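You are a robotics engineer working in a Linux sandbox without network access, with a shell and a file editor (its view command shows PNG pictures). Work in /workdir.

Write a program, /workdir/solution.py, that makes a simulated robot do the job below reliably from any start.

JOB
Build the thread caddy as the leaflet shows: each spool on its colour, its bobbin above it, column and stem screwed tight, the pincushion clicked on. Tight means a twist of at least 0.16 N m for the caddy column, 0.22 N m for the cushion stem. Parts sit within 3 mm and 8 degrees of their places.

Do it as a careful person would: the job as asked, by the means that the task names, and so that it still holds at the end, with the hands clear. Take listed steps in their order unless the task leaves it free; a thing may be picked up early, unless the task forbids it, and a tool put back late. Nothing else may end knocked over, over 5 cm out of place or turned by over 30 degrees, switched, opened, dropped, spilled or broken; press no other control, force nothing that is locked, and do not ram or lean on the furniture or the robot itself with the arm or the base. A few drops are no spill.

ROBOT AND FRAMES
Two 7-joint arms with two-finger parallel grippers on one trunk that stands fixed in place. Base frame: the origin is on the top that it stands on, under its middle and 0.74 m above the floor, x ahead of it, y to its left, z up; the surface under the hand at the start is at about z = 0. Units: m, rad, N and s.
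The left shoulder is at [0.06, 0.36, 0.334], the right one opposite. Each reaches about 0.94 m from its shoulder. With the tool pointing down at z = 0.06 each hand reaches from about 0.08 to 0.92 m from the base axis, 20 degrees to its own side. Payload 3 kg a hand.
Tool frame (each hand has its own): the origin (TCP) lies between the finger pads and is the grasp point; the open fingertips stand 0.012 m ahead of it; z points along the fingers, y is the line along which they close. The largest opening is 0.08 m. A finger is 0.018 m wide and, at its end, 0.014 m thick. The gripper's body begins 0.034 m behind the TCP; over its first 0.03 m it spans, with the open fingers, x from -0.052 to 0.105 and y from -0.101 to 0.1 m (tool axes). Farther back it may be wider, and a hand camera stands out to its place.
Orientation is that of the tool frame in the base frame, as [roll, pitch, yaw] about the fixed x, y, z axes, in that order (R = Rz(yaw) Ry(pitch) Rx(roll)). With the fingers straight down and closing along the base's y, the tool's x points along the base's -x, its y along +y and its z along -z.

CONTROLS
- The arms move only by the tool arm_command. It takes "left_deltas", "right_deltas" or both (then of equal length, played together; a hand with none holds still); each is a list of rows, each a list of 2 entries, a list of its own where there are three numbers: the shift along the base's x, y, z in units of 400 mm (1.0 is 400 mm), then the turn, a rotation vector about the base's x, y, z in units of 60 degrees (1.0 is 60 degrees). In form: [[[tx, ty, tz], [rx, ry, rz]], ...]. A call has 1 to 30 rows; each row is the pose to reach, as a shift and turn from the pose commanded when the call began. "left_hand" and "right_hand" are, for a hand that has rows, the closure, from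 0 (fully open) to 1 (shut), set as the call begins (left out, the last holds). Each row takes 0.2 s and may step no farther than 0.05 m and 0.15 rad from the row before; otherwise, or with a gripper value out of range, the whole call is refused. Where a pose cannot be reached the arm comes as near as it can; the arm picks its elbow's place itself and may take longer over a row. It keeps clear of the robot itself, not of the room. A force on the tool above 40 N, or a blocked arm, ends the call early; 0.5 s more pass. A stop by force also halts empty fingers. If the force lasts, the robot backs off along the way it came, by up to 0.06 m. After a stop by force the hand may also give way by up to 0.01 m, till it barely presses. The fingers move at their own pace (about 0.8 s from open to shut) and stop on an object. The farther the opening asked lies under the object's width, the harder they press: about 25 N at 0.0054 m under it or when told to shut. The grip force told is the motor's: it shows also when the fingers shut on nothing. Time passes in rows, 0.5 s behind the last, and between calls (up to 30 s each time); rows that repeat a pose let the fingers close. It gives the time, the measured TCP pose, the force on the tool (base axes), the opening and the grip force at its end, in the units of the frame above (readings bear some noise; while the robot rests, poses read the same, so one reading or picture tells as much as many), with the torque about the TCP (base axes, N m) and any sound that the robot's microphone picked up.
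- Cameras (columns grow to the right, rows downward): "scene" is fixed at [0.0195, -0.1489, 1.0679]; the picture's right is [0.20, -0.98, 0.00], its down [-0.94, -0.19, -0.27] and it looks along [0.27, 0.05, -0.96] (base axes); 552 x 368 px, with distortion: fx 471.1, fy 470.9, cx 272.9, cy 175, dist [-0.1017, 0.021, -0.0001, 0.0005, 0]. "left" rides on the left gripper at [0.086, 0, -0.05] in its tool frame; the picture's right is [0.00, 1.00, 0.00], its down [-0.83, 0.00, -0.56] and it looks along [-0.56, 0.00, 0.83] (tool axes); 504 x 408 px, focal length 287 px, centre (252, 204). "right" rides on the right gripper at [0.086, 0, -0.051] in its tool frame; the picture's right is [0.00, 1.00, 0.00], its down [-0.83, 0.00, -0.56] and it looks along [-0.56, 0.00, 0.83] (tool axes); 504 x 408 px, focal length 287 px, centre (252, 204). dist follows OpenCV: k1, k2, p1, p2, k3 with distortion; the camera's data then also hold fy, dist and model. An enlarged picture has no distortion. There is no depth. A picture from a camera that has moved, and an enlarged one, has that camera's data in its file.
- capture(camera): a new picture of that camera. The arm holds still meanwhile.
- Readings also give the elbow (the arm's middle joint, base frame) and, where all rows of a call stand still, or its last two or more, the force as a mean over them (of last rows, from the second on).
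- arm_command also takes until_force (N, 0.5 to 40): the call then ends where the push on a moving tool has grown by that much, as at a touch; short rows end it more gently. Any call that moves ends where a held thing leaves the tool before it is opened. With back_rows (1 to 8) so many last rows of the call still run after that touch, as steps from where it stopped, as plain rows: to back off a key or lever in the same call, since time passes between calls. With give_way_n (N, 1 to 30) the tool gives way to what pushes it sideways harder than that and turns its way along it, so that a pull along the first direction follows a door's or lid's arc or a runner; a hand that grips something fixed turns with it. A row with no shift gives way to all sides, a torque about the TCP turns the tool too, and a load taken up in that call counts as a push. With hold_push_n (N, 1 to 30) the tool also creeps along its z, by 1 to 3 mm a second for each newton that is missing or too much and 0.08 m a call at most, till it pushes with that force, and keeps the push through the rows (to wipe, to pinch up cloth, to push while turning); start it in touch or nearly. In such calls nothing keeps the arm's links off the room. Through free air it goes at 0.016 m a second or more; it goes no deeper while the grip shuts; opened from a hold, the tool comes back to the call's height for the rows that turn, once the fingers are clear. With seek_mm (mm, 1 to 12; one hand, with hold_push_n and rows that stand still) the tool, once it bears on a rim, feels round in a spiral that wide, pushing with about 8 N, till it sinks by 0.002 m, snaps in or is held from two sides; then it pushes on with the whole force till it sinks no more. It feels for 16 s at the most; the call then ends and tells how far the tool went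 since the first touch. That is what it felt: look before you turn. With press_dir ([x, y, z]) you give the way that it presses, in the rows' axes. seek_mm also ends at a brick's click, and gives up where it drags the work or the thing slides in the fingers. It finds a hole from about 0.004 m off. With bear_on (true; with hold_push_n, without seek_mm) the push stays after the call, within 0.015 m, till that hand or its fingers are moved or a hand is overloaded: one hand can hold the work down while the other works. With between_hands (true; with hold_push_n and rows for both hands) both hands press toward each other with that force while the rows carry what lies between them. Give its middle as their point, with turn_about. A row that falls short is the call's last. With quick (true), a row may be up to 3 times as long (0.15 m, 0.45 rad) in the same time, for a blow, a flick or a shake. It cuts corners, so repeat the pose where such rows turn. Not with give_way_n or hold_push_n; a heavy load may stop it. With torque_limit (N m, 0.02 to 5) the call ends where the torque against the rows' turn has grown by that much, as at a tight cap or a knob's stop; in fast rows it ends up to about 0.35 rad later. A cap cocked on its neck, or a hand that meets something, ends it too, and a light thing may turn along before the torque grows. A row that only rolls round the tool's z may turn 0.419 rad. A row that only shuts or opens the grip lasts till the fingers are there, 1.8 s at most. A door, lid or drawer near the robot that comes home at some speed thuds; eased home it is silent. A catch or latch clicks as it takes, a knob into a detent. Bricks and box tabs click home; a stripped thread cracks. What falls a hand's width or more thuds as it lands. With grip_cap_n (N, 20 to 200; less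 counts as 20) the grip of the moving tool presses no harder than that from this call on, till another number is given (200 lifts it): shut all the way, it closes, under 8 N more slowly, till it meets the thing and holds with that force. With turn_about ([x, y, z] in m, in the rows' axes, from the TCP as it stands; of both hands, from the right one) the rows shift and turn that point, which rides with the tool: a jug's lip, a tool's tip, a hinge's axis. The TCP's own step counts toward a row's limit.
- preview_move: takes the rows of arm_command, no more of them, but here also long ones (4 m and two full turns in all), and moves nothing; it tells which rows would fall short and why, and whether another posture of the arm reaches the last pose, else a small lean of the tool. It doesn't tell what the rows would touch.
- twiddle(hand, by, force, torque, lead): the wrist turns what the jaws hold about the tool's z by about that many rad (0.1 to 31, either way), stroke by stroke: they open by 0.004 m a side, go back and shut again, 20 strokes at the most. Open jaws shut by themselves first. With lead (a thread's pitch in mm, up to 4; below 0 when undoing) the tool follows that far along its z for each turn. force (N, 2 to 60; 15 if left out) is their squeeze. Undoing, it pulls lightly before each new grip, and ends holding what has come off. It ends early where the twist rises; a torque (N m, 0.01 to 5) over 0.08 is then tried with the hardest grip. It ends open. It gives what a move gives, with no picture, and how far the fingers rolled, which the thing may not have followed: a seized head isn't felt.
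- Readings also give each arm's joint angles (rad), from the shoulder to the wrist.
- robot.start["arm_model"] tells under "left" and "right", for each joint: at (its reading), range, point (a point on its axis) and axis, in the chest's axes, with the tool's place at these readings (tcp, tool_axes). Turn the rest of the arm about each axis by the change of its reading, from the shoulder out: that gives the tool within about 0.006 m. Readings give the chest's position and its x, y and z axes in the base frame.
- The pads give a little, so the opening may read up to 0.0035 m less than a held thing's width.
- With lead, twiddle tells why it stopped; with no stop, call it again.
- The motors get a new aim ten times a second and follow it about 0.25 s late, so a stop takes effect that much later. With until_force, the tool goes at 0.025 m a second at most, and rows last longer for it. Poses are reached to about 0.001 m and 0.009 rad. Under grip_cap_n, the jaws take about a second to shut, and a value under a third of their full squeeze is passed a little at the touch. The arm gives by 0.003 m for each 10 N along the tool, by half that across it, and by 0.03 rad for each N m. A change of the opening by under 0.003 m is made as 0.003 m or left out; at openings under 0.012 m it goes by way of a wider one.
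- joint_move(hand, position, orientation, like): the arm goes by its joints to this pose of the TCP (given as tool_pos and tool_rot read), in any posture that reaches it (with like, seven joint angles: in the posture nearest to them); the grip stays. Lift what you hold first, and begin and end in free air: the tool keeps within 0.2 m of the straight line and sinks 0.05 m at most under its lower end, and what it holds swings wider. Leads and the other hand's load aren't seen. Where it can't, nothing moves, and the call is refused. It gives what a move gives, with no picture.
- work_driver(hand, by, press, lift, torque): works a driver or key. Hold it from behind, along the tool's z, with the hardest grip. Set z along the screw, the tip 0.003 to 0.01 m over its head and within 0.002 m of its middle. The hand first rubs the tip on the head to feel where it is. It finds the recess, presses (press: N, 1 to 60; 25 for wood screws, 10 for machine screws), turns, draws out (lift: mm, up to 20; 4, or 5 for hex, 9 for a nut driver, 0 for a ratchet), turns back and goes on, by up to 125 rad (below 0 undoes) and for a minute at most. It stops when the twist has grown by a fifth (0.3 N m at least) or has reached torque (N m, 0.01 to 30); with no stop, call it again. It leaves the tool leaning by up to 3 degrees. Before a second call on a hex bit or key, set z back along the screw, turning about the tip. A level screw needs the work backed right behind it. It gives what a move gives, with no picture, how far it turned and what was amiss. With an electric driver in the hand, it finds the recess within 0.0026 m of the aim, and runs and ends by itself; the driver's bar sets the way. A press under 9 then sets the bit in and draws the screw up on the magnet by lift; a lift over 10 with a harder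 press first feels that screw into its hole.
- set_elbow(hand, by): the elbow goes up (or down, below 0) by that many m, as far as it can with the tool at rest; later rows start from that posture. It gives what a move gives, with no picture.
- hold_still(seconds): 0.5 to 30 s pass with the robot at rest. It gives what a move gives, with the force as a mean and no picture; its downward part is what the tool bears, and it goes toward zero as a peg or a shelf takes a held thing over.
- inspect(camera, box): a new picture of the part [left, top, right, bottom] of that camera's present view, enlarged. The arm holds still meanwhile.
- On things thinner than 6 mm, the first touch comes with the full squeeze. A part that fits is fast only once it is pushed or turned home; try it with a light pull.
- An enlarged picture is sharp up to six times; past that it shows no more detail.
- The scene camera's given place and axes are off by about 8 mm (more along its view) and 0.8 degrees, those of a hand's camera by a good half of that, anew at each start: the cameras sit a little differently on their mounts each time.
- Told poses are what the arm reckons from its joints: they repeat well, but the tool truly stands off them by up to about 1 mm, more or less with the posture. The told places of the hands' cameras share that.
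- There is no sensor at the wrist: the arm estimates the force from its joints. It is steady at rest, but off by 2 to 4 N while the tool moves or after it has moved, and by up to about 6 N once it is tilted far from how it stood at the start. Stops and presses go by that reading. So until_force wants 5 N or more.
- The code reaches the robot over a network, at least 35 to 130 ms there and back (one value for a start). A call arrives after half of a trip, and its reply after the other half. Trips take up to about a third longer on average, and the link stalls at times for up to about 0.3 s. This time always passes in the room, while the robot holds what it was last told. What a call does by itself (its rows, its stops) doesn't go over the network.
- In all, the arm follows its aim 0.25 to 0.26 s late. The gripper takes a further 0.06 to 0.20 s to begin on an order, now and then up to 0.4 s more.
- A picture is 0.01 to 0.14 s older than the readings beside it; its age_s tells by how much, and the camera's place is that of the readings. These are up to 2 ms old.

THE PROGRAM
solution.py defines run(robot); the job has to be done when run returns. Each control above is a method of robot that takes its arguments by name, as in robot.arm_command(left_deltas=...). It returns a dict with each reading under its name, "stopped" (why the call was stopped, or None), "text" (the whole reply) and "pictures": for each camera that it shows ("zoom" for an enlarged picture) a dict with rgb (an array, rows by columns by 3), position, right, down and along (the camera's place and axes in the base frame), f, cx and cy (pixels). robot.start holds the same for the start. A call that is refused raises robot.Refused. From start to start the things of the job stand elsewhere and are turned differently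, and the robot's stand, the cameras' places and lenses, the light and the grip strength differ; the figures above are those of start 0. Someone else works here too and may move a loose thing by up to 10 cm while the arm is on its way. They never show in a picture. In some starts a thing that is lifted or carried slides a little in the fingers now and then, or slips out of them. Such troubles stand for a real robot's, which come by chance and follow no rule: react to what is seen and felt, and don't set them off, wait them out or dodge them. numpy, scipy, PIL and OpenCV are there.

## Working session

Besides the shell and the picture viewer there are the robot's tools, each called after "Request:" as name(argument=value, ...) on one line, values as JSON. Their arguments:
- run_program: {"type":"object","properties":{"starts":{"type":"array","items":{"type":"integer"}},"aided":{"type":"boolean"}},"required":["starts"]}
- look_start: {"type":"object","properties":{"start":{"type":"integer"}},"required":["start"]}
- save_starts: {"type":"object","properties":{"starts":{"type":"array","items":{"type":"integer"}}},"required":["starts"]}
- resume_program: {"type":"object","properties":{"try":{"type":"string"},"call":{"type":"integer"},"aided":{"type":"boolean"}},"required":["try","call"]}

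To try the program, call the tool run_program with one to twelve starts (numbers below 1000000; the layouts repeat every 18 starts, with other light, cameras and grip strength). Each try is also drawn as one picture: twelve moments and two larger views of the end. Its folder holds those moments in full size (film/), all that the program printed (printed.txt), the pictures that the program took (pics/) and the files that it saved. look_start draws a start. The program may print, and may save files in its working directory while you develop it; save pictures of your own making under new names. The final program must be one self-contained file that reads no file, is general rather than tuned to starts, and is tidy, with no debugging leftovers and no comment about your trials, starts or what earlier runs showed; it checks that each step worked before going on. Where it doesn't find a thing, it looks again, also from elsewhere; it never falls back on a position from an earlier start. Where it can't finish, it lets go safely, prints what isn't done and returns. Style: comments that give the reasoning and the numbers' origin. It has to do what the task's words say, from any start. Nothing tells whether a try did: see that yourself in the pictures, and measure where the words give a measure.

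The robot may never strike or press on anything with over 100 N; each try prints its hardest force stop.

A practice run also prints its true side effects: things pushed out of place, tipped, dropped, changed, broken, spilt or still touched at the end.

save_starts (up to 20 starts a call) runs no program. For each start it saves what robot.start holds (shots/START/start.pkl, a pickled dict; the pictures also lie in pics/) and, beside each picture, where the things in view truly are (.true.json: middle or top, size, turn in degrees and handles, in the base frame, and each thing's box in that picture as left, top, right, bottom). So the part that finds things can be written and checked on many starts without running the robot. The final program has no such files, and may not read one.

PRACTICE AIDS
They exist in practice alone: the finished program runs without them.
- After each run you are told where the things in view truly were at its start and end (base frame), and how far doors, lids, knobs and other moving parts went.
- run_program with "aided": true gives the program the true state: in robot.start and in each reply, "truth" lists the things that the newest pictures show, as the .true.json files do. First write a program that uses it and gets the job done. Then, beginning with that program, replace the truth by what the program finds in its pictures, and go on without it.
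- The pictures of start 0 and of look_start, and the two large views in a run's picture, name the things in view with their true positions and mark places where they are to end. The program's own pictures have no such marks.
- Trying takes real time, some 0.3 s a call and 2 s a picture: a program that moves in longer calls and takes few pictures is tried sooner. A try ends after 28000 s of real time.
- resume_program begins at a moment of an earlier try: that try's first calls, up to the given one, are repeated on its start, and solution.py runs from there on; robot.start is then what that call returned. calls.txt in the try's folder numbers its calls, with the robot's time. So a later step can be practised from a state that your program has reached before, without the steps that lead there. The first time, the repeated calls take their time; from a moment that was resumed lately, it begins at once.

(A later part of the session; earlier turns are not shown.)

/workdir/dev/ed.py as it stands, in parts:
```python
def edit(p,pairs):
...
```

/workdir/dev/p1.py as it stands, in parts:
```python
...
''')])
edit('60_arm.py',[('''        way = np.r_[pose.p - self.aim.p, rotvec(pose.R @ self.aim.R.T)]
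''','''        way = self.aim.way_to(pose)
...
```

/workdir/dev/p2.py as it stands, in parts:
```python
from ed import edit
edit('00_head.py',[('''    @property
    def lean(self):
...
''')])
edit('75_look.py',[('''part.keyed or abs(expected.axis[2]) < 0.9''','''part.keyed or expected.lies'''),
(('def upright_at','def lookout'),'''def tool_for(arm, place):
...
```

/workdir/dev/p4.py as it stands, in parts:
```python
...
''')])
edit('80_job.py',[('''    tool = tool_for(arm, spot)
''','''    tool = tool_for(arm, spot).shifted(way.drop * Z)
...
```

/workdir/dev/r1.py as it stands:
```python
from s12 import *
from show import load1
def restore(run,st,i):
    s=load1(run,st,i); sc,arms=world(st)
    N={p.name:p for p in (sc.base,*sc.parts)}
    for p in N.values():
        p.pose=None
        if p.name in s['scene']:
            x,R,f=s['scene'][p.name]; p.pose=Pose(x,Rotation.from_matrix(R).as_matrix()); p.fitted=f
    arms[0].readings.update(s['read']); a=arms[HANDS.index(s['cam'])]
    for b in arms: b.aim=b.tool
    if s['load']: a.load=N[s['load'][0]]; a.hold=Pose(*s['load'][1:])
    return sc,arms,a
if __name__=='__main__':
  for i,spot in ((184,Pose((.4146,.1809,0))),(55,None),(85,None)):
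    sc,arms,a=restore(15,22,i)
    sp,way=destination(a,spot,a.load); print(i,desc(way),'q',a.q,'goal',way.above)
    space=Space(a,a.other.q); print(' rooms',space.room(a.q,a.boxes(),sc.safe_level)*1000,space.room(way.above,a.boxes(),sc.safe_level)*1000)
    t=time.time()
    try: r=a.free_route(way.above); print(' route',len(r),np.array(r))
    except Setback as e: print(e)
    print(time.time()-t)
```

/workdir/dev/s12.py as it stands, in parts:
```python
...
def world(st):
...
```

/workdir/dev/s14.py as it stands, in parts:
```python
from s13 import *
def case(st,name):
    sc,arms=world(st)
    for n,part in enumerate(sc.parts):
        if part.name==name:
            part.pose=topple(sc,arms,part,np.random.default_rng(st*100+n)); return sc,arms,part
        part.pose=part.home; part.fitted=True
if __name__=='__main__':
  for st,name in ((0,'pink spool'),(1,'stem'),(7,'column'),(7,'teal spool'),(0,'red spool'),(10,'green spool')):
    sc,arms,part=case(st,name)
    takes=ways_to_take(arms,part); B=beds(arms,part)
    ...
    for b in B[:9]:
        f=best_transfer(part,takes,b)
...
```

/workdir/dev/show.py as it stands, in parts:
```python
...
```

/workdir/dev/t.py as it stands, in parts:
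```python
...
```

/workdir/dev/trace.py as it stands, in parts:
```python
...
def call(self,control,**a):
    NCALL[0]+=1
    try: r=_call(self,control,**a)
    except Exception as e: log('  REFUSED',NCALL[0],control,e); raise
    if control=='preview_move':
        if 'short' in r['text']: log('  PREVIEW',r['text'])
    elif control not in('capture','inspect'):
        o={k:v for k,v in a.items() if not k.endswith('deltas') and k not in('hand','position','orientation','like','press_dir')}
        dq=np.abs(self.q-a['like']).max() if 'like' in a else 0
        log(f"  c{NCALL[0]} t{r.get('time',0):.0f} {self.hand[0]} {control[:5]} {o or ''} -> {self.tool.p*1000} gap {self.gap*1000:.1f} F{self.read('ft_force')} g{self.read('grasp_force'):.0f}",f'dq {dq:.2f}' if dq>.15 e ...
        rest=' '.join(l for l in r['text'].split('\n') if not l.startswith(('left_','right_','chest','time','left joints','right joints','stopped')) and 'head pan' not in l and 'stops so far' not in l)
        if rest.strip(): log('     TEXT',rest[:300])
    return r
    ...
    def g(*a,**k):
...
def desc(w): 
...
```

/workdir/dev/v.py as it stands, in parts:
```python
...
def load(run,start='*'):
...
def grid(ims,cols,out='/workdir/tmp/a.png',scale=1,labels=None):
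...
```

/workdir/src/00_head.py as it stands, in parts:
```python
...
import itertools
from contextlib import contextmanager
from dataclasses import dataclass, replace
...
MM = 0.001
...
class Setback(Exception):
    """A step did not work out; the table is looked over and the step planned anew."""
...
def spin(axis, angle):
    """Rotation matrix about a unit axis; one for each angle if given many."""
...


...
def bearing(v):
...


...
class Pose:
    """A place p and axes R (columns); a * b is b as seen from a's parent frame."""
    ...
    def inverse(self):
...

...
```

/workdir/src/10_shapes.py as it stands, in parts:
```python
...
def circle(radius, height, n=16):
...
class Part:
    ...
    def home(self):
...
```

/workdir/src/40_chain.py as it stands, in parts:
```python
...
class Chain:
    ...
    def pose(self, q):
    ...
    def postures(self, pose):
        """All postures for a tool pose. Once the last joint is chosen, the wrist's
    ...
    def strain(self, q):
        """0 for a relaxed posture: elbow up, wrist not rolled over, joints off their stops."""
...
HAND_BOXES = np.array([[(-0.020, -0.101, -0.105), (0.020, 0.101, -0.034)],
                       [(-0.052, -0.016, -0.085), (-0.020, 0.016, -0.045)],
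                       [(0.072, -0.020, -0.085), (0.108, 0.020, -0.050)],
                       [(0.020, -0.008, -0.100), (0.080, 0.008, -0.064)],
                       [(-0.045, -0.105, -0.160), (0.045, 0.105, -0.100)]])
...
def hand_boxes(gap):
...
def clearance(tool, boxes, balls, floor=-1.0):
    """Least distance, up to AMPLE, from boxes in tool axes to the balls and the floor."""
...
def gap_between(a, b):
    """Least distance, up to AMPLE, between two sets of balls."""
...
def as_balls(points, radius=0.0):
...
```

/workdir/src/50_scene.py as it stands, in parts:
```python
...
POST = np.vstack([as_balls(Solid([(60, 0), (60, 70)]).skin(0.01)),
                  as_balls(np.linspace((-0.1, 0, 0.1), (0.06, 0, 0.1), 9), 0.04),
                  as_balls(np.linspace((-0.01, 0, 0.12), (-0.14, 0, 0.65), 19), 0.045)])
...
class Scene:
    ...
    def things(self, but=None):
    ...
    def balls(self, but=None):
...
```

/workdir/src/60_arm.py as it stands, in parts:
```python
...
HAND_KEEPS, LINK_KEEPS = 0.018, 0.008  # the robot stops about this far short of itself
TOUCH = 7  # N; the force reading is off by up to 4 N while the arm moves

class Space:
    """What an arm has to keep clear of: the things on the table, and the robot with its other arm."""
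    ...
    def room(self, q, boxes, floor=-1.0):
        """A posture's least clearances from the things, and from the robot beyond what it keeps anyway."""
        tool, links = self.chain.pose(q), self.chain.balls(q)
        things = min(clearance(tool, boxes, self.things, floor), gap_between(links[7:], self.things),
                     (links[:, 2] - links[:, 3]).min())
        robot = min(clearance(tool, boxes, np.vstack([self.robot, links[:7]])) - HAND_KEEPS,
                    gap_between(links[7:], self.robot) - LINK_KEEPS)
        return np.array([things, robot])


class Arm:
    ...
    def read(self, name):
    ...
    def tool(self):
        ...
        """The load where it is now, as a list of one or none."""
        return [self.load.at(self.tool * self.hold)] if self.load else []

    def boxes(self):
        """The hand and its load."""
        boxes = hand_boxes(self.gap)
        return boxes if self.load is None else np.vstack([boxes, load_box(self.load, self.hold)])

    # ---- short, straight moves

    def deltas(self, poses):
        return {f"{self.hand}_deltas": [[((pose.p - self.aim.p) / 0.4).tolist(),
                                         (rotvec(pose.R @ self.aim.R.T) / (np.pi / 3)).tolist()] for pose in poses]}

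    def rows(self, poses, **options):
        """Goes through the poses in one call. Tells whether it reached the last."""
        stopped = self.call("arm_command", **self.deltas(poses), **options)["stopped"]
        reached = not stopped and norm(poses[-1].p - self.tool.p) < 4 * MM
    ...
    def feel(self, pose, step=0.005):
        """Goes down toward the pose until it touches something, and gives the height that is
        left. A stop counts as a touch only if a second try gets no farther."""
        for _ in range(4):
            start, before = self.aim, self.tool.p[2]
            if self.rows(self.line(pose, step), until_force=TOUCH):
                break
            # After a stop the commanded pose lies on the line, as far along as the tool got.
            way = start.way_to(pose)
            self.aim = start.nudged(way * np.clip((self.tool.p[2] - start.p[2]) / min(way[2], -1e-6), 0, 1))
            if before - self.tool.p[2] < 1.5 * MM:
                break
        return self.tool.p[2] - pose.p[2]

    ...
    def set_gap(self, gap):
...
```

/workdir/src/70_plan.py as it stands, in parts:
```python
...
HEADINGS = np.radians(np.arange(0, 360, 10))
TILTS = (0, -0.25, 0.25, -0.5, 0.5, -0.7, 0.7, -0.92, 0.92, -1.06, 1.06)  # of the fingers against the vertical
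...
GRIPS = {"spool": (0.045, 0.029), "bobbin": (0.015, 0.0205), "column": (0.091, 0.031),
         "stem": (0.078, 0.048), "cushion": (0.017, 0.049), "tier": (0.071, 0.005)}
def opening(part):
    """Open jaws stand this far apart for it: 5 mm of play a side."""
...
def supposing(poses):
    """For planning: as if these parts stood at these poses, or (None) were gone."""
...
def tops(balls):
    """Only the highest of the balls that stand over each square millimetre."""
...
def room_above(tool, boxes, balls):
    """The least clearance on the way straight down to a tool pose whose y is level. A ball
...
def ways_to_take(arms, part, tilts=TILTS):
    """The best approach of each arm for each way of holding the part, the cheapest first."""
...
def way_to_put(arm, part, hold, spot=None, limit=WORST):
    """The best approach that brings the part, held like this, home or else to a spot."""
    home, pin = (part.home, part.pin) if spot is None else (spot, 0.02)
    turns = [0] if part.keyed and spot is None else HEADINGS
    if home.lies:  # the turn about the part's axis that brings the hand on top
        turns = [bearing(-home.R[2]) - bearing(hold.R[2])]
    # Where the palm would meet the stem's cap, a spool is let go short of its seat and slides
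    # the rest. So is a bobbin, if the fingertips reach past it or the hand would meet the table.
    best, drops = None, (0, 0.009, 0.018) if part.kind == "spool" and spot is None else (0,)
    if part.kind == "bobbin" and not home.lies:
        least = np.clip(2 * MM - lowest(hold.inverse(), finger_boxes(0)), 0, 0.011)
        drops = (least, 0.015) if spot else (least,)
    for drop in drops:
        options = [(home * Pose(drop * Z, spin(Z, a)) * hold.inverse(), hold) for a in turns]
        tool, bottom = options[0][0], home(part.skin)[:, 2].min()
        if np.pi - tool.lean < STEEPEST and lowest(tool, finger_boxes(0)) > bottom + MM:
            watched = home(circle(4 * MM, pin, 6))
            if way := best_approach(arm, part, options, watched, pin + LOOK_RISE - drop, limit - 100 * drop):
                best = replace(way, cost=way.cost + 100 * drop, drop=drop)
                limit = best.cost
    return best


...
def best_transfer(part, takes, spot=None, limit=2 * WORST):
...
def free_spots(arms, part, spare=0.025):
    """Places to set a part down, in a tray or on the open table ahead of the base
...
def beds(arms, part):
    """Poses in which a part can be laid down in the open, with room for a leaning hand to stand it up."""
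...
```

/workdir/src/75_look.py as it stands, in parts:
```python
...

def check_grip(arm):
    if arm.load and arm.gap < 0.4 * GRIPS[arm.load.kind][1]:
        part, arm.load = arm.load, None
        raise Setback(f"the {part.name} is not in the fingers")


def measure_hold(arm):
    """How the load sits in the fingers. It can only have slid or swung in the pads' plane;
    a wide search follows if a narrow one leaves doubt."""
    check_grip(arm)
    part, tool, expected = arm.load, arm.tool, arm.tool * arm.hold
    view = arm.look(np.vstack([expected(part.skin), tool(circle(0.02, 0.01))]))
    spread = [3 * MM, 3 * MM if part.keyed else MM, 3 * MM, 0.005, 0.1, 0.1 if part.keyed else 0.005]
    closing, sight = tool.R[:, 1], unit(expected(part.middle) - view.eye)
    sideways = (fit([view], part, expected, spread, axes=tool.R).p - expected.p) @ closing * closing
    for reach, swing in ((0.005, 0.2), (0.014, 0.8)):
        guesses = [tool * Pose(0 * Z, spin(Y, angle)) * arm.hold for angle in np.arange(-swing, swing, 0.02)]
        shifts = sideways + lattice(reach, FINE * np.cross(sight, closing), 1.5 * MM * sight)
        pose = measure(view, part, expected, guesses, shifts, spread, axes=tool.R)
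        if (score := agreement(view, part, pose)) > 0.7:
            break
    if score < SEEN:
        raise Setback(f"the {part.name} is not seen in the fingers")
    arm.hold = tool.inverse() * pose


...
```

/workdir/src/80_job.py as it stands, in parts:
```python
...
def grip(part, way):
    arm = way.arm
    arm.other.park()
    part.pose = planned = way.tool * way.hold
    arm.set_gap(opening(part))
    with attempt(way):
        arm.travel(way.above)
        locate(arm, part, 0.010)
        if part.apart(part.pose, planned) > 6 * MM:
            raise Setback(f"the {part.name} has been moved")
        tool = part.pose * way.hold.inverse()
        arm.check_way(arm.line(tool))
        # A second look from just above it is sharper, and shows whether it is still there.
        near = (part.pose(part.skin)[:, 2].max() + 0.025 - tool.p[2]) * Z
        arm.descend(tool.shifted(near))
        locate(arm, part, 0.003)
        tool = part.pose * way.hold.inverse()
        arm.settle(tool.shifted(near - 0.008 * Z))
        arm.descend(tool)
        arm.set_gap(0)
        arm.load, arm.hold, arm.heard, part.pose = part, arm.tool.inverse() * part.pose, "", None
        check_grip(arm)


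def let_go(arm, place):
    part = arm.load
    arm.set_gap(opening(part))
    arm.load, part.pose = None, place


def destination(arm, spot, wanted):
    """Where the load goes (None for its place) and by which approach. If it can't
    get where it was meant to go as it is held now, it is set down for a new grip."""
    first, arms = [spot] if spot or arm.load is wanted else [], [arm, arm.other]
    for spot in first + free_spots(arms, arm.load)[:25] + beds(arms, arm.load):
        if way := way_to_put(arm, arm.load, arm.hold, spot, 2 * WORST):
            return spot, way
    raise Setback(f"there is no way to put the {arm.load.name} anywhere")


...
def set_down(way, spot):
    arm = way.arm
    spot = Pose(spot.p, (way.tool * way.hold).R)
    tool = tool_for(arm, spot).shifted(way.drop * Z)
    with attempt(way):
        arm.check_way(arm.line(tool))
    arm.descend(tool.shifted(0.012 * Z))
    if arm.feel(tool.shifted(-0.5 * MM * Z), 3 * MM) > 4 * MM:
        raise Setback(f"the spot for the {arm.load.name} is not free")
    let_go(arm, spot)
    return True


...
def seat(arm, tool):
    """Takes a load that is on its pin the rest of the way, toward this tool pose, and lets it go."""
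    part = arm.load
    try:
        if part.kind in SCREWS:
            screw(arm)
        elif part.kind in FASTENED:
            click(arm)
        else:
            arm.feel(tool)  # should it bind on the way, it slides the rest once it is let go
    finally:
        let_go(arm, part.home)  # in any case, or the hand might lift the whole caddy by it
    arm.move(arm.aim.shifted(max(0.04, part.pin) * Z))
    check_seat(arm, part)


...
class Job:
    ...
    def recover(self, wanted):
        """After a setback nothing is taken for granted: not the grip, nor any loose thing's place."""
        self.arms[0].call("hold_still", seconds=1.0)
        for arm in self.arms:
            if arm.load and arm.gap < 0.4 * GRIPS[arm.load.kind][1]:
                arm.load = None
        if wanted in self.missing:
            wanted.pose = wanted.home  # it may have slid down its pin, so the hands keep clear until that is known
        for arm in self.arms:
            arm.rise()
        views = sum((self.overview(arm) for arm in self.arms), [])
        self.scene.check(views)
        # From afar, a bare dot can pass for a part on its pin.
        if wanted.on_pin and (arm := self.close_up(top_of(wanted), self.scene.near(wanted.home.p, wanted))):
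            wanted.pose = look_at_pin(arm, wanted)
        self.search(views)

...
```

```bash
cd /workdir; sed -i "s/and 'stops so far' not in l)/and 'so far' not in l)/" dev/trace.py; grep -v "joint  ->\|^     [a-z]\|shot .* f 287\|arm_c  ->\|TEXT hardest" runs/023_start22/log.txt | cut -c1-170 | sed -n '93,220p' | grep -v "FEEL\|shot"; cat > dev/c3.py <<'E'
from r1 import *
for i in (20,21):
    sc,arms,a=restore(23,22,i)
    print('q',a.q,'tool',a.tool.p, 'elbow',a.read('elbow'))
    L=a.chain.balls(a.q)
    for k,b in enumerate(L):
        d={p.name:gap_between(b[None],as_balls(p.pose(p.skin))) for p in sc.things()}; d['fixed']=gap_between(b[None],sc.fixed)
        n=min(d,key=d.get)
        if k>6: print(k,b*1000,n,round(d[n]*1000,1))
print([t.pose.p for t in sc.trays])
E
cd dev; OMP_NUM_THREADS=1 python3 c3.py; ls ../runs/023_start22/film
```

```text
  PLAN red spool ('red spool', 'r 4.24 hd   20 p 0.50 d0', 'r 3.69 hd -180 p -1.07 d0', '[555.4 149.5 0.0 | ax 0.0 0.0 | yaw 0.0]') 9.1s
  c190 t707 r arm_c {'right_hand': 0.5125} -> [ 246.9 -791.2  712.6] gap 38.9 F[ 0.1 -0.1 -0.4] g0  
  LOCATE 0.85 red spool [580.1 154.2 14.5 | ax -53.9 -19.5 | yaw 109.9]
  c195 t721 r arm_c {'until_force': 7} -> [538.  139.3  54.6] gap 38.9 F[ 0.1 -0.3  0.9] g0  
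  LOCATE 0.83 red spool [580.7 154.1 14.6 | ax -53.9 -19.5 | yaw 109.9]
  c198 t724 r arm_c {'until_force': 7} -> [538.3 138.8  18.3] gap 38.9 F[-0.2  0.5  1. ] g0  
  c199 t725 r arm_c {'right_hand': 1.0} -> [538.3 138.7  18.3] gap 27.7 F[-0.1  0.7  0.9] g38  
  HOLD 0.62 [-39.02 0.25 20.46 | sw 66.8 side -0.2]
  DEST [530.4 149.5 14.5 | ax 57.3 0.0 | yaw 0.0] r 2.18 hd  180 p 0.40 d0
  HOLD 0.71 [-38.62 0.19 21.46 | sw 65.6 side -0.2]
  c207 t746 r arm_c {'until_force': 7} -> [574.1 149.9  29.9] gap 27.7 F[ 0.2 -1.3  0.1] g39  
  c208 t747 r arm_c {'until_force': 7} -> [575.1 149.9  20.1] gap 27.7 F[ 1.2 -0.8  4.6] g38  
  c209 t748 r arm_c {'right_hand': 0.5125} -> [574.3 149.2  18.1] gap 38.5 F[ 0.4 -1.6  0.5] g0  
  PLAN red spool ('red spool', 'l 4.59 hd -180 p -0.92 d0', 'l 1.52 hd  140 p 0.65 d0', '[555.4 149.5 0.0 | ax 0.0 0.0 | yaw 0.0]') 11.3s
  c214 t768 l arm_c {'left_hand': 0.5125} -> [247.2 790.2 712. ] gap 38.5 F[ 0.6 -0.7  0.4] g0  
  LOCATE 0.66 red spool [580.0 150.1 14.4 | ax -57.3 0.7 | yaw -90.7]
  c220 t782 l arm_c {'until_force': 7} -> [534.9 150.4  53.5] gap 38.5 F[ 2.8 -3.2 -2.3] g0  
  LOCATE 0.66 red spool [580.3 149.8 14.2 | ax -57.3 1.0 | yaw -91.0]
  c223 t785 l arm_c {'until_force': 7} -> [535.2 151.   17.1] gap 38.5 F[ 1.7 -3.8 -2.7] g0  
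  c224 t786 l arm_c {'left_hand': 1.0} -> [535.2 151.   17.1] gap 27.7 F[ 1.6 -3.9 -2.5] g38  
  HOLD 0.70 [25.11 0.44 37.62 | sw -36.7 side -0.0]
  DEST [555.4 149.5 0.0 | ax 0.0 0.0 | yaw 0.0] l 1.45 hd  140 p 0.64 d0
  HOLD 0.66 [24.70 -0.01 38.23 | sw -36.8 side -0.0]
  c233 t805 l arm_c {'until_force': 7} -> [558.1 147.7  57.2] gap 27.7 F[-1.4 -0.1  3. ] g38  
  c234 t807 l arm_c {'until_force': 7} -> [557.7 147.8  45.4] gap 27.7 F[-2.  -1.3  3.3] g38  
  c235 t808 l arm_c {'left_hand': 0.5125} -> [557.7 147.8  45.3] gap 38.5 F[-2.1 -1.3  3.7] g0  
  PLAN red spool ('red spool', 'r 0.26 hd   60 p 0.00 d0', 'r 0.73 hd  126 p -0.00 d0', 'None') 0.2s
  c240 t817 r arm_c {'right_hand': 0.5125} -> [ 247.  -791.3  713.3] gap 38.5 F[ 0.9  0.8 -1.2] g0  
  LOCATE 0.83 red spool [555.5 149.7 -0.2 | ax -0.0 -0.0 | yaw 140.0]
  c245 t829 r arm_c {'until_force': 7} -> [555.5 149.7  74.5] gap 38.5 F[-0.3 -0.6  0.8] g0  
  LOCATE 0.79 red spool [555.6 149.7 -0.1 | ax -0.0 -0.0 | yaw 140.0]
  c248 t832 r arm_c {'until_force': 7} -> [555.8 150.2  45.1] gap 38.5 F[ 0.3 -0.4  1.2] g0  
  c249 t833 r arm_c {'right_hand': 1.0} -> [555.7 150.2  45.2] gap 28.1 F[ 0.6 -0.5  0.1] g38  
  HOLD 0.78 [0.69 0.21 45.02 | sw -0.0 side 0.2]
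  DEST None r 0.74 hd  137 p 0.00 d0
  HOLD 0.80 [0.54 -0.06 44.51 | sw 0.2 side 0.2]
  LOOKOUT [-10.    17.32   0.  ]
  HOLD 0.83 [0.32 0.44 44.91 | sw 0.1 side 0.2]
  ANCHOR 0.84 [252.0 251.9 0.1 | ax 0.0 0.0 | yaw 6.3]
  c261 t842 r arm_c {'until_force': 7} -> [199.6 246.9 129. ] gap 27.7 F[ 0.2 -0.7  0.4] g38  
  c262 t846 r arm_c {'until_force': 7} -> [199.2 247.3  67.3] gap 27.7 F[ 0.1 -1.  -0.8] g38  
  c263 t847 r arm_c {'right_hand': 0.5125} -> [199.2 247.2  67.3] gap 38.9 F[-0.1 -1.  -0.6] g0  
  LOOKOUT [20.   34.64  0.  ]
  SEAT 0.84 [ 0.13  0.57 -0.18] [199.3 246.1 22.1 | ax 0.0 0.0 | yaw 6.3]
====  drop green spool
  c268 t853 r arm_c {'right_hand': 0.5125} -> [219.6 281.1 190. ] gap 38.9 F[-0.8  0.  -1.1] g0  
  LOCATE 0.78 green spool [295.4 435.6 3.8 | ax -0.0 -0.0 | yaw -0.1]
  c273 t862 r arm_c {'until_force': 7} -> [295.8 436.5  79.4] gap 38.9 F[-0.4  0.1 -0.7] g0  
  LOCATE 0.84 green spool [295.8 435.6 4.2 | ax -0.0 -0.0 | yaw -0.1]
  c276 t864 r arm_c {'until_force': 7} -> [295.9 435.3  49.3] gap 38.9 F[-0.5 -0.2  0.8] g0  
  c277 t865 r arm_c {'right_hand': 1.0} -> [295.9 435.2  49.3] gap 28.1 F[-0.3  0.5  0.2] g38  
  c282 t878 r arm_c {'until_force': 7} -> [545.6 146.2  54.9] gap 28.1 F[-0.4  0.7  1.5] g38  
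  c283 t879 r arm_c {'right_hand': 0.5125} -> [545.6 146.1  54.9] gap 39.2 F[-0.4  0.4  1.5] g0  
  RECOVER
  c285 t882 l hold_ {'seconds': 1.0} -> [246.7 791.1 712.9] gap 38.5 F[ 0.1 -1.   0.1] g0  
  NOT ON PIN 0.05
  RECOGNISE column [496.21 420.97  61.  ] lean 0 -> None last 0.34 0.8s
  RECOGNISE column [ 439.18 -192.1    15.5 ] lean 90 -> None last 0.18 1.7s
  RECOGNISE column [427.39 562.14  15.5 ] lean 90 -> None last 0.27 1.5s
  RECOGNISE spool [545.89 149.78  14.5 ] lean 90 -> (array([546.24, 150.32,  14.3 ]), 'lean 90 brg 19', '0.75') last 0.75 1.7s
  RECOGNISE column [442.7  526.78  15.5 ] lean 90 -> (array([442.54, 526.59,  14.24]), 'lean 90 brg -80', '0.55') last 0.55 1.6s
  MISSING []
====  green spool
  wall 1730 cpu 135
  PLAN green spool ('green spool', 'r 1.95 hd -161 p -0.70 d0', 'r 1.87 hd -174 p 0.87 d0', 'None') 2.2s
  c368 t1047 r arm_c {'right_hand': 0.5125} -> [ 247.1 -791.2  712.5] gap 39.2 F[-1.4 -0.8  0.2] g0  
  LOCATE 0.67 green spool [569.2 158.5 14.8 | ax -54.2 -18.6 | yaw 28.8]
  c373 t1058 r arm_c {'until_force': 7} -> [526.8 144.2  54. ] gap 39.2 F[-0.5  1.9  2.2] g0  
  LOCATE 0.70 green spool [569.4 158.5 14.8 | ax -54.2 -18.6 | yaw 28.9]
  c376 t1061 r arm_c {'until_force': 7} -> [527.4 143.8  18.5] gap 39.2 F[-0.4  1.   2.1] g0  
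  c377 t1062 r arm_c {'right_hand': 1.0} -> [527.4 143.8  18.4] gap 27.4 F[-0.5  1.3  2. ] g38  
  HOLD 0.67 [31.83 -0.26 32.11 | sw -49.5 side 0.1]
  DEST None r 1.86 hd -174 p 0.86 d0
  HOLD 0.53 [27.53 -0.30 39.32 | sw -47.9 side 0.2]
  DEST None r 1.70 hd -174 p 0.84 d0
  HOLD 0.65 [30.20 0.12 34.22 | sw -45.9 side 0.1]
  DEST None r 1.58 hd -164 p 0.80 d0
  HOLD 0.68 [30.17 -0.03 34.90 | sw -46.1 side 0.1]
  HOLD 0.68 [30.53 0.15 34.47 | sw -46.2 side 0.2]
  ANCHOR 0.87 [252.7 251.8 0.2 | ax 0.0 0.0 | yaw 6.2]
q [ 2.    0.9  -1.3   2.62  0.29 -0.1  -2.1 ] tool [0.54 0.14 0.19] elbow [0.02 0.09 0.51]
7 [ -5.04  65.36 471.18  58.  ] fixed 7.2
8 [ 49.3  112.61 554.34  58.  ] base 40.0
9 [ 22.13  88.99 512.76  53.  ] base 40.0
10 [ 77.66 107.6  482.38  53.  ] base 40.0
11 [133.2  126.22 452.    53.  ] base 40.0
12 [188.73 144.84 421.62  53.  ] base 40.0
13 [244.26 163.46 391.24  53.  ] base 40.0
14 [299.79 182.07 360.87  53.  ] base 40.0
15 [355.33 200.69 330.49  53.  ] base 40.0
16 [176.2  119.45 394.8   50.  ] base 40.0
17 [227.55 129.6  355.48  50.  ] base 40.0
18 [278.91 139.76 316.17  50.  ] base 40.0
19 [330.26 149.91 276.85  50.  ] base 40.0
20 [381.06  87.45 312.22  48.  ] base 40.0
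21 [421.19 101.8  279.88  48.  ] base 40.0
22 [461.32 116.15 247.54  48.  ] base 40.0
q [ 1.76  1.15 -0.95  2.48  0.33 -0.26 -1.88] tool [0.54 0.14 0.05] elbow [0.07 0.04 0.42]
7 [ 34.15  32.67 379.31  58.  ] fixed 6.6
8 [103.59  56.97 461.09  58.  ] base 40.0
9 [ 68.87  44.82 420.2   53.  ] base 40.0
10 [119.64  69.59 386.29  53.  ] base 40.0
11 [170.4   94.36 352.38  53.  ] base 40.0
12 [221.17 119.13 318.48  53.  ] base 40.0
13 [271.93 143.9  284.57  53.  ] base 40.0
14 [322.7  168.66 250.66  53.  ] base 40.0
15 [373.46 193.43 216.75  53.  ] base 40.0
16 [204.06 100.25 288.94  50.  ] base 40.0
17 [249.13 118.73 245.19  50.  ] base 40.0
18 [294.19 137.2  201.44  50.  ] base 40.0
19 [339.25 155.68 157.69  50.  ] base 40.0
20 [382.93  82.44 179.19  48.  ] base 40.0
21 [422.99  96.84 146.78  48.  ] base 40.0
22 [463.05 111.24 114.37  48.  ] base 40.0
[array([0.28, 0.51, 0.  ]), array([ 0.33, -0.  ,  0.  ])]
00_167s.png
01_199s.png
02_252s.png
03_303s.png
04_356s.png
05_418s.png
06_491s.png
07_576s.png
08_680s.png
09_805s.png
10_946s.png
11_1096s.png
```

```bash
cd /workdir; grep -v "joint  ->\|^     [a-z]\|shot .* f 287\|TEXT hardest" runs/023_start22/log.txt | cut -c1-170 | tail -36; cat > dev/c4.py <<'E'
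from s12 import *
ims=[]
for st in (1,4,7,9,2,13):
    p=pickle.load(open(f'/workdir/shots/{st}/start.pkl','rb'))['pictures']['scene']; im=p['rgb'].copy()
    R=np.c_[p['right'],p['down'],p['along']]
    B=POST[POST[:,3]>0]; pts=B[:,:3]
    K=np.array([[p.get('f'),0,p['cx']],[0,p.get('fy',p['f']),p['cy']],[0,0,1.]])
    q=(pts-p['position'])@R
    px=cv2.projectPoints(q,np.zeros(3),np.zeros(3),K,np.array(p.get('dist',[0]*5),float))[0][:,0]
    for c,r,d in zip(px,B[:,3],q[:,2]): cv2.circle(im,tuple(np.round(c).astype(int)),int(r/d*p['f']),(0,255,255),1)
    ims.append(im); print(st,p['position'])
grid(ims,3,scale=1)
E
cd dev; OMP_NUM_THREADS=1 python3 c4.py
```

```text
  LOCATE 0.70 green spool [569.4 158.5 14.8 | ax -54.2 -18.6 | yaw 28.9]
  c375 t1060 r arm_c  -> [527.3 143.7  46.6] gap 39.2 F[-0.5  1.5  1. ] g0  
  c376 t1061 r arm_c {'until_force': 7} -> [527.4 143.8  18.5] gap 39.2 F[-0.4  1.   2.1] g0  
  FEEL left 0.2
  c377 t1062 r arm_c {'right_hand': 1.0} -> [527.4 143.8  18.4] gap 27.4 F[-0.5  1.3  2. ] g38  
  c378 t1064 r arm_c  -> [526.3 143.1 187.6] gap 27.4 F[ 0.6  0.6 -0.7] g38  
  shot 78 f 522
  HOLD 0.67 [31.83 -0.26 32.11 | sw -49.5 side 0.1]
  DEST None r 1.86 hd -174 p 0.86 d0
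  shot 79 f 525
  HOLD 0.53 [27.53 -0.30 39.32 | sw -47.9 side 0.2]
  DEST None r 1.70 hd -174 p 0.84 d0
  shot 80 f 567
  HOLD 0.65 [30.20 0.12 34.22 | sw -45.9 side 0.1]
  DEST None r 1.58 hd -164 p 0.80 d0
  shot 81 f 522
  HOLD 0.68 [30.17 -0.03 34.90 | sw -46.1 side 0.1]
  c390 t1082 r arm_c  -> [294.9 288.4 161.1] gap 27.4 F[-0.5 -0.9  0.3] g38  
  shot 82 f 526
  HOLD 0.68 [30.53 0.15 34.47 | sw -46.2 side 0.2]
  shot 83 f 470
  ANCHOR 0.87 [252.7 251.8 0.2 | ax 0.0 0.0 | yaw 6.2]
  c394 t1086 r arm_c  -> [295.9 289.  139.5] gap 27.4 F[ 0.  -1.  -0.5] g38  
  c395 t1086 r arm_c  -> [295.8 288.8 139.3] gap 27.4 F[ 0.2 -1.9 -0.1] g38  
  c396 t1088 r arm_c {'until_force': 7} -> [295.6 288.6 130.1] gap 27.4 F[ 0.  -0.6  0.3] g38  
  FEEL left 0.0
  c397 t1091 r arm_c {'until_force': 7} -> [295.3 288.4  68.1] gap 27.4 F[ 1.1 -1.4  1.2] g38  
  FEEL left 0.0
  c398 t1092 r arm_c {'right_hand': 0.5125} -> [295.3 288.4  67.9] gap 39.6 F[ 0.7 -1.3  0. ] g0  
  c399 t1093 r arm_c  -> [295.3 288.2 136. ] gap 39.6 F[-0.6 -2.1 -1.2] g0  
  LOOKOUT [-40.   0.   0.]
  c400 t1094 r arm_c  -> [255.5 288.  135.9] gap 39.6 F[ 1.3 -1.1 -0.8] g0  
  shot 84 f 306
  SEAT 0.83 [-0.58  0.24  0.09] [291.9 287.4 22.2 | ax 0.0 0.0 | yaw 6.2]
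  c402 t1096 r arm_c  -> [255.2 288.2 199.8] gap 39.6 F[-0.8 -0.6 -0.9] g0  
====  drop red bobbin
1 [ 0.03 -0.62  0.71]
4 [-0.24 -0.38  0.66]
7 [-0.17 -0.32  0.76]
9 [ 0.11 -0.76  0.73]
2 [ 0.08 -0.02  1.07]
13 [-0.02 -0.78  0.7 ]
```

View /workdir/tmp/a.png

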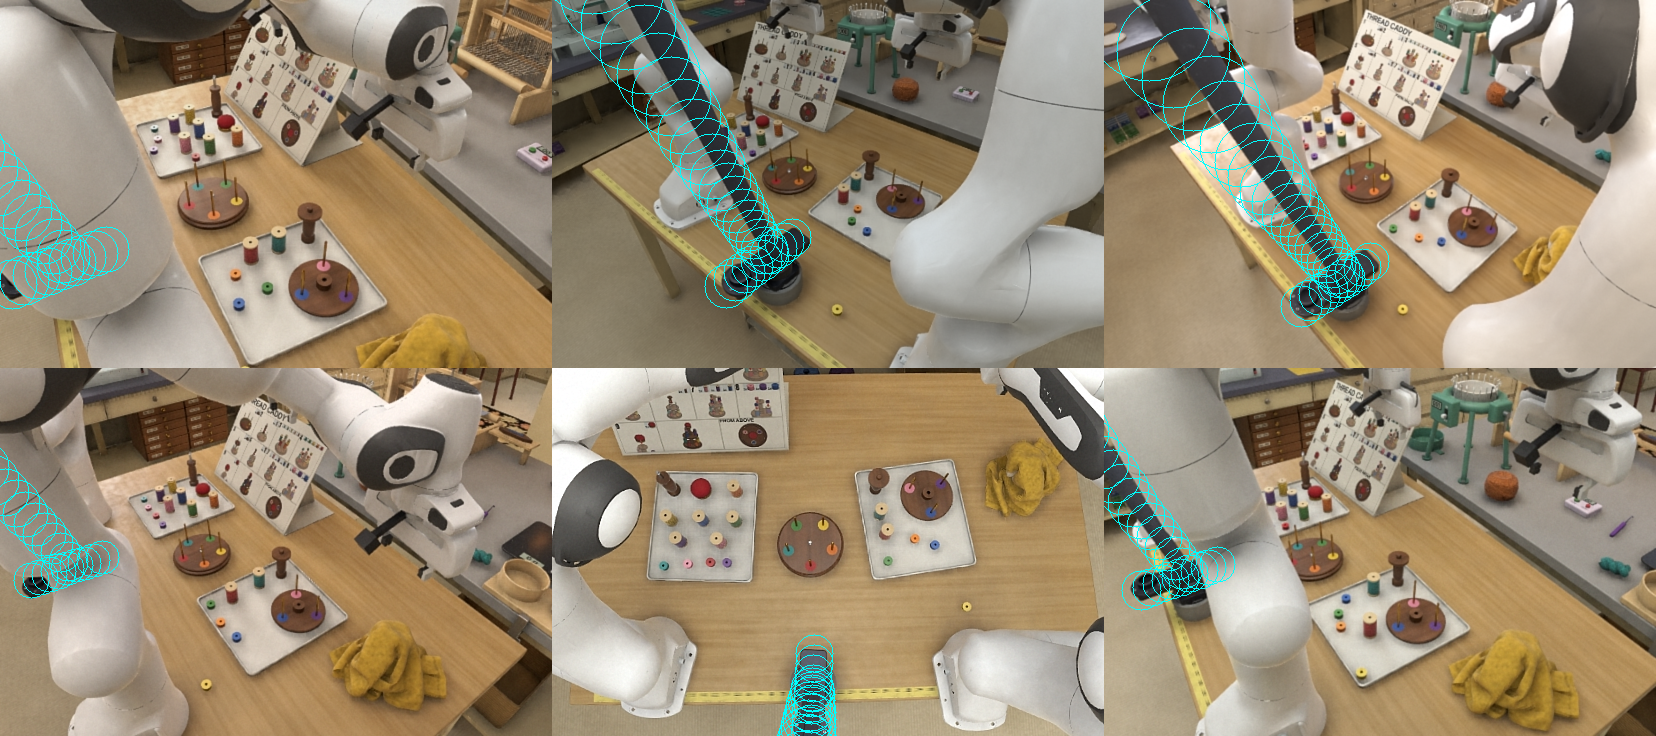

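```bash
cd /workdir/dev; cat > p6.py <<'E'
from ed import edit
edit('60_arm.py',[('''        things = min(clearance(tool, boxes, self.things, floor), gap_between(links[7:], self.things),
                     (links[:, 2] - links[:, 3]).min())
''','''        padded = links[7:] + (0, 0, 0, LINK_PLAY)
        things = min(clearance(tool, boxes, self.things, floor), gap_between(padded, self.things),
                     (padded[:, 2] - padded[:, 3]).min())
'''),
('''TOUCH = 7''','''LINK_PLAY = 0.02  # the links are squarer than balls, and in rows the arm picks its elbow's place itself
TOUCH = 7'''),
('''    # ---- short, straight moves
''','''    def check_grip(self):
        if self.load and self.gap < 0.4 * GRIPS[self.load.kind][1]:
            part, self.load = self.load, None
            raise Setback(f"the {part.name} is not in the fingers")

    # ---- short, straight moves
'''),
('''            if before - self.tool.p[2] < 1.5 * MM:
''','''            self.check_grip()
            if before - self.tool.p[2] < 1.5 * MM:
''')])
edit('75_look.py',[(('def check_grip','def measure_hold'),''),('    check_grip(arm)\n','    arm.check_grip()\n')])
edit('80_job.py',[('        check_grip(arm)\n','        arm.check_grip()\n'),
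('''            if arm.load and arm.gap < 0.4 * GRIPS[arm.load.kind][1]:
                arm.load = None
''','''            with suppress(Setback):
                arm.check_grip()
'''),
(('def let_go','def destination'),'''def let_go(arm, part, place):
    arm.set_gap(opening(part))
    arm.load, part.pose = None, place


'''),('let_go(arm, spot)','let_go(arm, arm.load, spot)'),('let_go(arm, part.home)','let_go(arm, part, part.home)')])
edit('00_head.py',[('import contextmanager','import contextmanager, suppress')])
E
python3 p6.py; cat > s15.py <<'E'
from s14 import *
sc,arms,part=case(7,'blue bobbin')
takes=ways_to_take(arms,part); B=beds(arms,part); S=free_spots(arms,part,.07)[:3]
print(len(takes),[desc(t) for t in takes[:6]],len(B))
for b in B[:9]:
    f=best_transfer(part,takes,b)
    with supposing({part:b}):
        w=ways_to_take(arms,part,TILTS[4:8]); g=best_transfer(part,w,S[0])
    print('   ',b(part.middle),round(np.degrees(bearing(b.axis))),f and round(f.cost,1),len(w),g and (desc(g.take),desc(g.put)))
E
OMP_NUM_THREADS=1 timeout 500 python3 s15.py
```

```text
202 ['r 0.20 hd  130 p 0.00 d0', 'r 0.20 hd  130 p 0.00 d0', 'l 0.20 hd  -50 p 0.00 d0', 'l 0.20 hd  130 p 0.00 d0', 'l 0.20 hd  -50 p 0.00 d0', 'l 0.20 hd  -50 p 0.00 d0'] 27
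    [0.36 0.01 0.01] 0 0.4 63 None
    [0.36 0.01 0.01] 40 0.4 80 None
    [0.36 0.01 0.01] 80 0.4 73 None
    [0.36 0.01 0.01] 120 0.4 78 None
    [0.36 0.01 0.01] 160 0.4 95 None
    [0.36 0.01 0.01] -160 0.4 94 None
    [0.36 0.01 0.01] -120 0.4 75 None
    [0.36 0.01 0.01] -80 0.4 66 None
    [0.36 0.01 0.01] -40 0.4 80 None
```

```bash
cd /workdir/dev; sed -i 's/drops = (least, 0.015) if spot/drops = (least, 0.02) if spot/' ../src/70_plan.py; export OMP_NUM_THREADS=1; timeout 500 python3 s15.py; (timeout 450 python3 s12.py 0 1 2 3 4 5 16 > ../tmp/o1.txt 2>&1 &) ; timeout 450 python3 s12.py 6 7 8 10 11 14 17 > ../tmp/o2.txt 2>&1; sleep 20;  cat ../tmp/o1.txt ../tmp/o2.txt | sed 's/ d0//g; s/ hd *-*[0-9]* p//g' | cut -c1-260
```

```text
202 ['r 0.20 hd  130 p 0.00 d0', 'r 0.20 hd  130 p 0.00 d0', 'l 0.20 hd  -50 p 0.00 d0', 'l 0.20 hd  130 p 0.00 d0', 'l 0.20 hd  -50 p 0.00 d0', 'l 0.20 hd  -50 p 0.00 d0'] 27
    [0.36 0.01 0.01] 0 0.4 63 ('r 0.99 hd -180 p 0.50 d0', 'r 3.88 hd   50 p -1.07 d20')
    [0.36 0.01 0.01] 40 0.4 80 ('l 1.90 hd -140 p -0.92 d0', 'l 3.21 hd  180 p 0.65 d20')
    [0.36 0.01 0.01] 80 0.4 73 ('r 1.95 hd   80 p -0.92 d0', 'r 3.22 hd  180 p 0.65 d20')
    [0.36 0.01 0.01] 120 0.4 78 ('l 1.61 hd  120 p 0.50 d0', 'l 3.93 hd  -10 p -1.07 d20')
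    [0.36 0.01 0.01] 160 0.4 95 ('l 1.19 hd  160 p 0.50 d0', 'l 3.93 hd  -10 p -1.07 d20')
    [0.36 0.01 0.01] -160 0.4 94 ('r 1.08 hd -160 p 0.50 d0', 'r 3.88 hd   50 p -1.07 d20')
    [0.36 0.01 0.01] -120 0.4 75 ('r 1.80 hd   60 p -0.92 d0', 'r 3.22 hd  180 p 0.65 d20')
    [0.36 0.01 0.01] -80 0.4 66 ('l 1.70 hd  100 p 0.50 d0', 'l 3.93 hd  -10 p -1.07 d20')
    [0.36 0.01 0.01] -40 0.4 80 ('r 1.85 hd  140 p -0.92 d0', 'r 3.22 hd  180 p 0.65 d20')
START 0 [ 0.26 -0.13 -0.  ] 2 12855
yellow bobbin [ 0.1  -0.47] |  r 5.61 -0.92 > r 1.97 -0.92 6.2s
red bobbin    [0.18 0.1 ] |  r 2.56 -0.25 > r 2.78 -0.25 12.3s
total 62s
START 1 [ 0.31  0.1  -0.  ] 2 12855
teal bobbin   [0.29 0.45] |  l 2.24 -0.92 > l 2.50 -0.92 14.8s
total 70s
START 2 [0.31 0.02 0.  ] 2 12855
yellow bobbin [ 0.18 -0.34] |  l 3.99 -0.92 > l 1.91 -0.92 6.7s
red bobbin    [0.26 0.25] | purple bobbin r 0.77 0.00 > r 0.41 0.00 to [ 0.47 -0.02] |  r 1.19 -0.25 > r 0.99 -0.25 15.7s
total 68s
START 3 [0.3  0.09 0.  ] 2 12855
red bobbin    [0.33 0.33] | pink spool r 0.20 0.00 > r 0.26 0.00 to [0.45 0.03] |  r 0.72 -0.25 > r 0.96 -0.25 12.8s
total 56s
START 4 [0.25 0.25 0.  ] 2 12855
teal bobbin   [0.19 0.59] |  l 1.70 -0.50 > l 0.78 -0.50 to [0.53 0.01] |  r 0.55 -0.25 > r 1.66 -0.25 10.4s
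yellow bobbin [ 0.04 -0.13] |  l 0.41 0.00 > l 0.20 0.00 to [0.53 0.01] |  r 0.55 -0.25 > r 0.97 -0.25 6.2s
red bobbin    [0.19 0.49] | pink spool r 2.23 0.50 > r 0.76 0.50 to [0.53 0.01] | purple spool l 1.14 -0.50 > l 0.89 -0.50 to [0.28 0.04] |  l 4.74 0.50 > l 1.07 0.50 to [0.52 0.1 ] |  r 0.60 -0.25 > r 1.47 -0.25 28.4s
blue spool    [0.29 0.51] |  l 0.85 0.50 > l 0.76 0.50 to [0.38 0.  ] |  r 0.20 0.00 > r 4.47 0.00 d18 17.7s
pink bobbin   [0.19 0.54] |  l 1.80 -0.92 > l 2.83 -0.92 18.7s
purple bobbin [0.24 0.41] |  l 2.79 -0.92 > l 2.33 -0.92 5.9s
total 119s
START 5 [ 0.31  0.08 -0.  ] 2 12855
total 54s
START 16 [ 0.32  0.2  -0.  ] 2 12855
teal bobbin   [0.27 0.54] |  l 2.11 -0.50 > l 0.80 -0.50 to [0.55 0.01] |  r 0.53 0.25 > r 0.95 0.25 7.3s
START 6 [ 0.25  0.13 -0.  ] 2 12855
teal bobbin   [0.21 0.47] |  l 2.25 -0.92 > l 3.72 -0.92 15.3s
red bobbin    [0.21 0.34] |  r 2.44 0.00 > r 0.20 0.00 to [ 0.49 -0.01] |  r 0.60 -0.25 > r 0.95 -0.25 4.0s
pink bobbin   [0.21 0.4 ] |  l 2.15 -0.92 > l 2.57 -0.92 13.4s
purple bobbin [0.23 0.29] |  r 3.23 0.00 > r 0.90 0.00 4.9s
blue bobbin   [ 0.18 -0.16] |  r 3.91 0.25 > r 1.00 0.25 17.1s
total 89s
START 7 [0.24 0.25 0.  ] 2 12855
teal spool    [0.33 0.09] FAIL 12.8s
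red spool     [0.27 0.08] FAIL 14.1s
teal bobbin   [0.17 0.59] |  l 3.17 -0.92 > l 4.52 -0.92 30.4s
red bobbin    [0.18 0.49] | pink spool r 2.72 0.70 > r 1.06 0.70 to [0.51 0.01] | purple spool l 1.23 -0.50 > l 0.92 -0.50 to [0.5 0.1] | blue spool l 0.95 -0.50 > l 0.77 -0.50 to [ 0.56 -0.03] |  l 2.45 -0.92 > l 5.14 -0.92 48.3s
blue spool    [ 0.56 -0.03] |  r 0.20 0.00 > r 4.47 0.00 d18 11.6s
pink bobbin   [0.18 0.53] |  l 1.79 -0.92 > l 3.10 -0.92 20.1s
purple bobbin [0.18 0.43] |  l 3.10 -0.92 > l 1.98 -0.92 8.0s
total 177s
START 8 [0.27 0.09 0.  ] 2 12855
teal bobbin   [0.24 0.43] |  l 2.60 -0.92 > l 2.94 -0.92 9.9s
total 67s
START 10 [ 0.28  0.21 -0.  ] 2 12855
teal bobbin   [0.28 0.56] |  l 0.99 -0.50 > l 0.77 -0.50 to [ 0.52 -0.02] |  r 0.53 0.25 > r 0.95 0.25 7.3s
red bobbin    [0.22 0.46] | pink spool r 1.10 -0.25 > r 0.53 -0.25 to [ 0.52 -0.02] | purple spool l 1.22 -0.50 > l 0.87 -0.50 to [0.28 0.  ] |  r 4.57 -0.70 > r 2.68 -0.70 19.0s
blue spool    [0.35 0.47] |  l 0.89 -0.25 > l 0.53 -0.25 to [ 0.37 -0.  ] |  r 0.53 -0.25 > r 2.10 -0.25 d9 8.4s
total 90s
START 11 [0.27 0.14 0.  ] 2 12855
teal bobbin   [0.25 0.49] |  l 2.31 -0.92 > l 3.40 -0.92 17.4s
```

```bash
cd /workdir/dev; cat > s16.py <<'E'
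from s12 import *
import t as T_
sc,arms=world(7)
c=sc.parts[0]; c.pose=c.home; c.fitted=True
for p in sc.things(): print(p.name,p.pose.p*1000)
for lp in (0,.02):
  T_.LINK_PLAY=lp
  for part in (sc.parts[1],sc.parts[5]):
    takes=ways_to_take(arms,part); print(lp,part.name,[desc(t) for t in takes[:6]])
E
OMP_NUM_THREADS=1 timeout 500 python3 s16.py
```

```text
base [240.17 254.99   0.02]
column [240.17 254.99  22.02]
teal spool [327.05  86.42   4.  ]
green spool [276.67 432.45   4.  ]
yellow spool [279.14 589.61   4.  ]
orange spool [351.7  434.01   4.  ]
red spool [267.14  80.38   4.  ]
teal bobbin [174.44 588.1    4.  ]
green bobbin [197.2   84.39   4.  ]
yellow bobbin [ 83.73 -94.2    0.  ]
orange bobbin [229.46  23.5    4.  ]
red bobbin [176.32 487.72   4.  ]
tier [363.27 -34.11   4.  ]
stem [392.11  87.76   4.  ]
pink spool [224.51 466.85   4.  ]
purple spool [226.15 562.33   4.  ]
blue spool [277.71 510.52   4.  ]
pink bobbin [182.49 525.83   4.  ]
purple bobbin [176.69 432.82   4.  ]
blue bobbin [265.59 -18.78   4.  ]
cushion [356.67 519.62   4.  ]
0 teal spool ['r 0.67 hd  160 p 0.00 d0', 'r 0.72 hd  160 p -0.25 d0', 'l 0.75 hd  160 p 0.00 d0', 'r 0.76 hd  -20 p 0.25 d0', 'l 1.17 hd -160 p -0.25 d0', 'r 1.23 hd  150 p -0.50 d0']
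0 red spool ['r 0.24 hd  -10 p 0.00 d0', 'l 0.67 hd  -20 p -0.25 d0', 'r 0.68 hd  160 p -0.25 d0', 'r 0.70 hd -140 p 0.25 d0', 'l 0.80 hd  150 p 0.25 d0', 'r 1.04 hd  160 p -0.50 d0']
0.02 teal spool ['r 0.67 hd  160 p 0.00 d0', 'r 0.72 hd  160 p -0.25 d0', 'l 0.75 hd  160 p 0.00 d0', 'r 0.76 hd  -20 p 0.25 d0', 'l 1.17 hd -160 p -0.25 d0', 'r 1.23 hd  150 p -0.50 d0']
0.02 red spool ['r 0.24 hd  -10 p 0.00 d0', 'l 0.67 hd  -20 p -0.25 d0', 'r 0.68 hd  160 p -0.25 d0', 'r 0.70 hd -140 p 0.25 d0', 'l 0.80 hd  150 p 0.25 d0', 'r 1.04 hd  160 p -0.50 d0']
```

```bash
cd /workdir/dev; cat > s16.py <<'E'
from s12 import *
import t as T_
sc,arms=world(7)
c=sc.parts[0]; c.pose=c.home; c.fitted=True
print(np.degrees(bearing(sc.base.pose.R[:,0])), sc.base.pose.R)
for lp in (0,.02):
  T_.LINK_PLAY=lp
  for part in (sc.parts[1],sc.parts[5]):
    takes=ways_to_take(arms,part); print(lp,part.name,part.home.p,[(desc(t),(w:=way_to_put(t.arm,part,t.hold)) and desc(w)) for t in takes[:6]])
part=sc.parts[5]; t=ways_to_take(arms,part)[0]; arm=t.arm; space=Space(arm,but=part)
for a in HEADINGS[::2]:
    tool=part.home*Pose(0*Z,spin(Z,a))*t.hold.inverse(); qs=arm.chain.postures(tool)
    print(round(np.degrees(bearing(-tool.R[:,0]))),round(1000*room_above(tool,hand_boxes(opening(part)),tops(space.things)),1),round(1000*clearance(tool,HAND_BOXES,space.robot),1),len(qs),len(qs) and arm.chain.strain(qs).min())
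E
OMP_NUM_THREADS=1 timeout 500 python3 s16.py
```

```text
5.960658576754294 [[ 0.99 -0.1   0.  ]
 [ 0.1   0.99  0.  ]
 [ 0.    0.    1.  ]]
0 teal spool [0.22 0.3  0.02] [('r 0.67 hd  160 p 0.00 d0', 'r 1.23 hd  136 p 0.00 d0'), ('r 0.72 hd  160 p -0.25 d0', None), ('l 0.75 hd  160 p 0.00 d0', None), ('r 0.76 hd  -20 p 0.25 d0', None), ('l 1.17 hd -160 p -0.25 d0', None), ('r 1.23 hd  150 p -0.50 d0', None)]
0 red spool [0.19 0.25 0.02] [('r 0.24 hd  -10 p 0.00 d0', 'r 1.01 hd  156 p 0.00 d0'), ('l 0.67 hd  -20 p -0.25 d0', None), ('r 0.68 hd  160 p -0.25 d0', None), ('r 0.70 hd -140 p 0.25 d0', None), ('l 0.80 hd  150 p 0.25 d0', None), ('r 1.04 hd  160 p -0.50 d0', None)]
0.02 teal spool [0.22 0.3  0.02] [('r 0.67 hd  160 p 0.00 d0', None), ('r 0.72 hd  160 p -0.25 d0', None), ('l 0.75 hd  160 p 0.00 d0', None), ('r 0.76 hd  -20 p 0.25 d0', None), ('l 1.17 hd -160 p -0.25 d0', None), ('r 1.23 hd  150 p -0.50 d0', None)]
0.02 red spool [0.19 0.25 0.02] [('r 0.24 hd  -10 p 0.00 d0', None), ('l 0.67 hd  -20 p -0.25 d0', None), ('r 0.68 hd  160 p -0.25 d0', None), ('r 0.70 hd -140 p 0.25 d0', None), ('l 0.80 hd  150 p 0.25 d0', None), ('r 1.04 hd  160 p -0.50 d0', None)]
-4 0.0 6.9 74 0.00015412690668347925
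16 0.0 0.0 83 0.00029796041993895416
36 2.0 0.0 83 0.0001990973273625725
56 0.0 0.0 84 8.616971581928852e-05
76 0.0 0.0 85 1.989124848393726e-05
96 0.0 15.3 82 1.3138325096675432e-07
116 0.0 33.9 86 2.6918611782435972e-05
136 0.0 35.4 83 0.00010043340695270712
156 10.8 33.2 83 0.00022097474337013994
176 0.0 21.2 83 0.00027177171808555377
-164 0.0 0.0 83 0.0001349683105662655
-144 10.7 0.0 84 4.541698512733403e-05
-124 0.0 0.0 83 3.4331745918960468e-06
-104 0.0 0.0 66 9.229593403650154e-06
-84 0.0 15.0 45 0.019691859770963226
-64 0.0 0.0 49 0.3381605453553063
-44 0.0 0.0 46 0.19974340030789756
-24 2.0 0.0 52 0.000820868232080045
```

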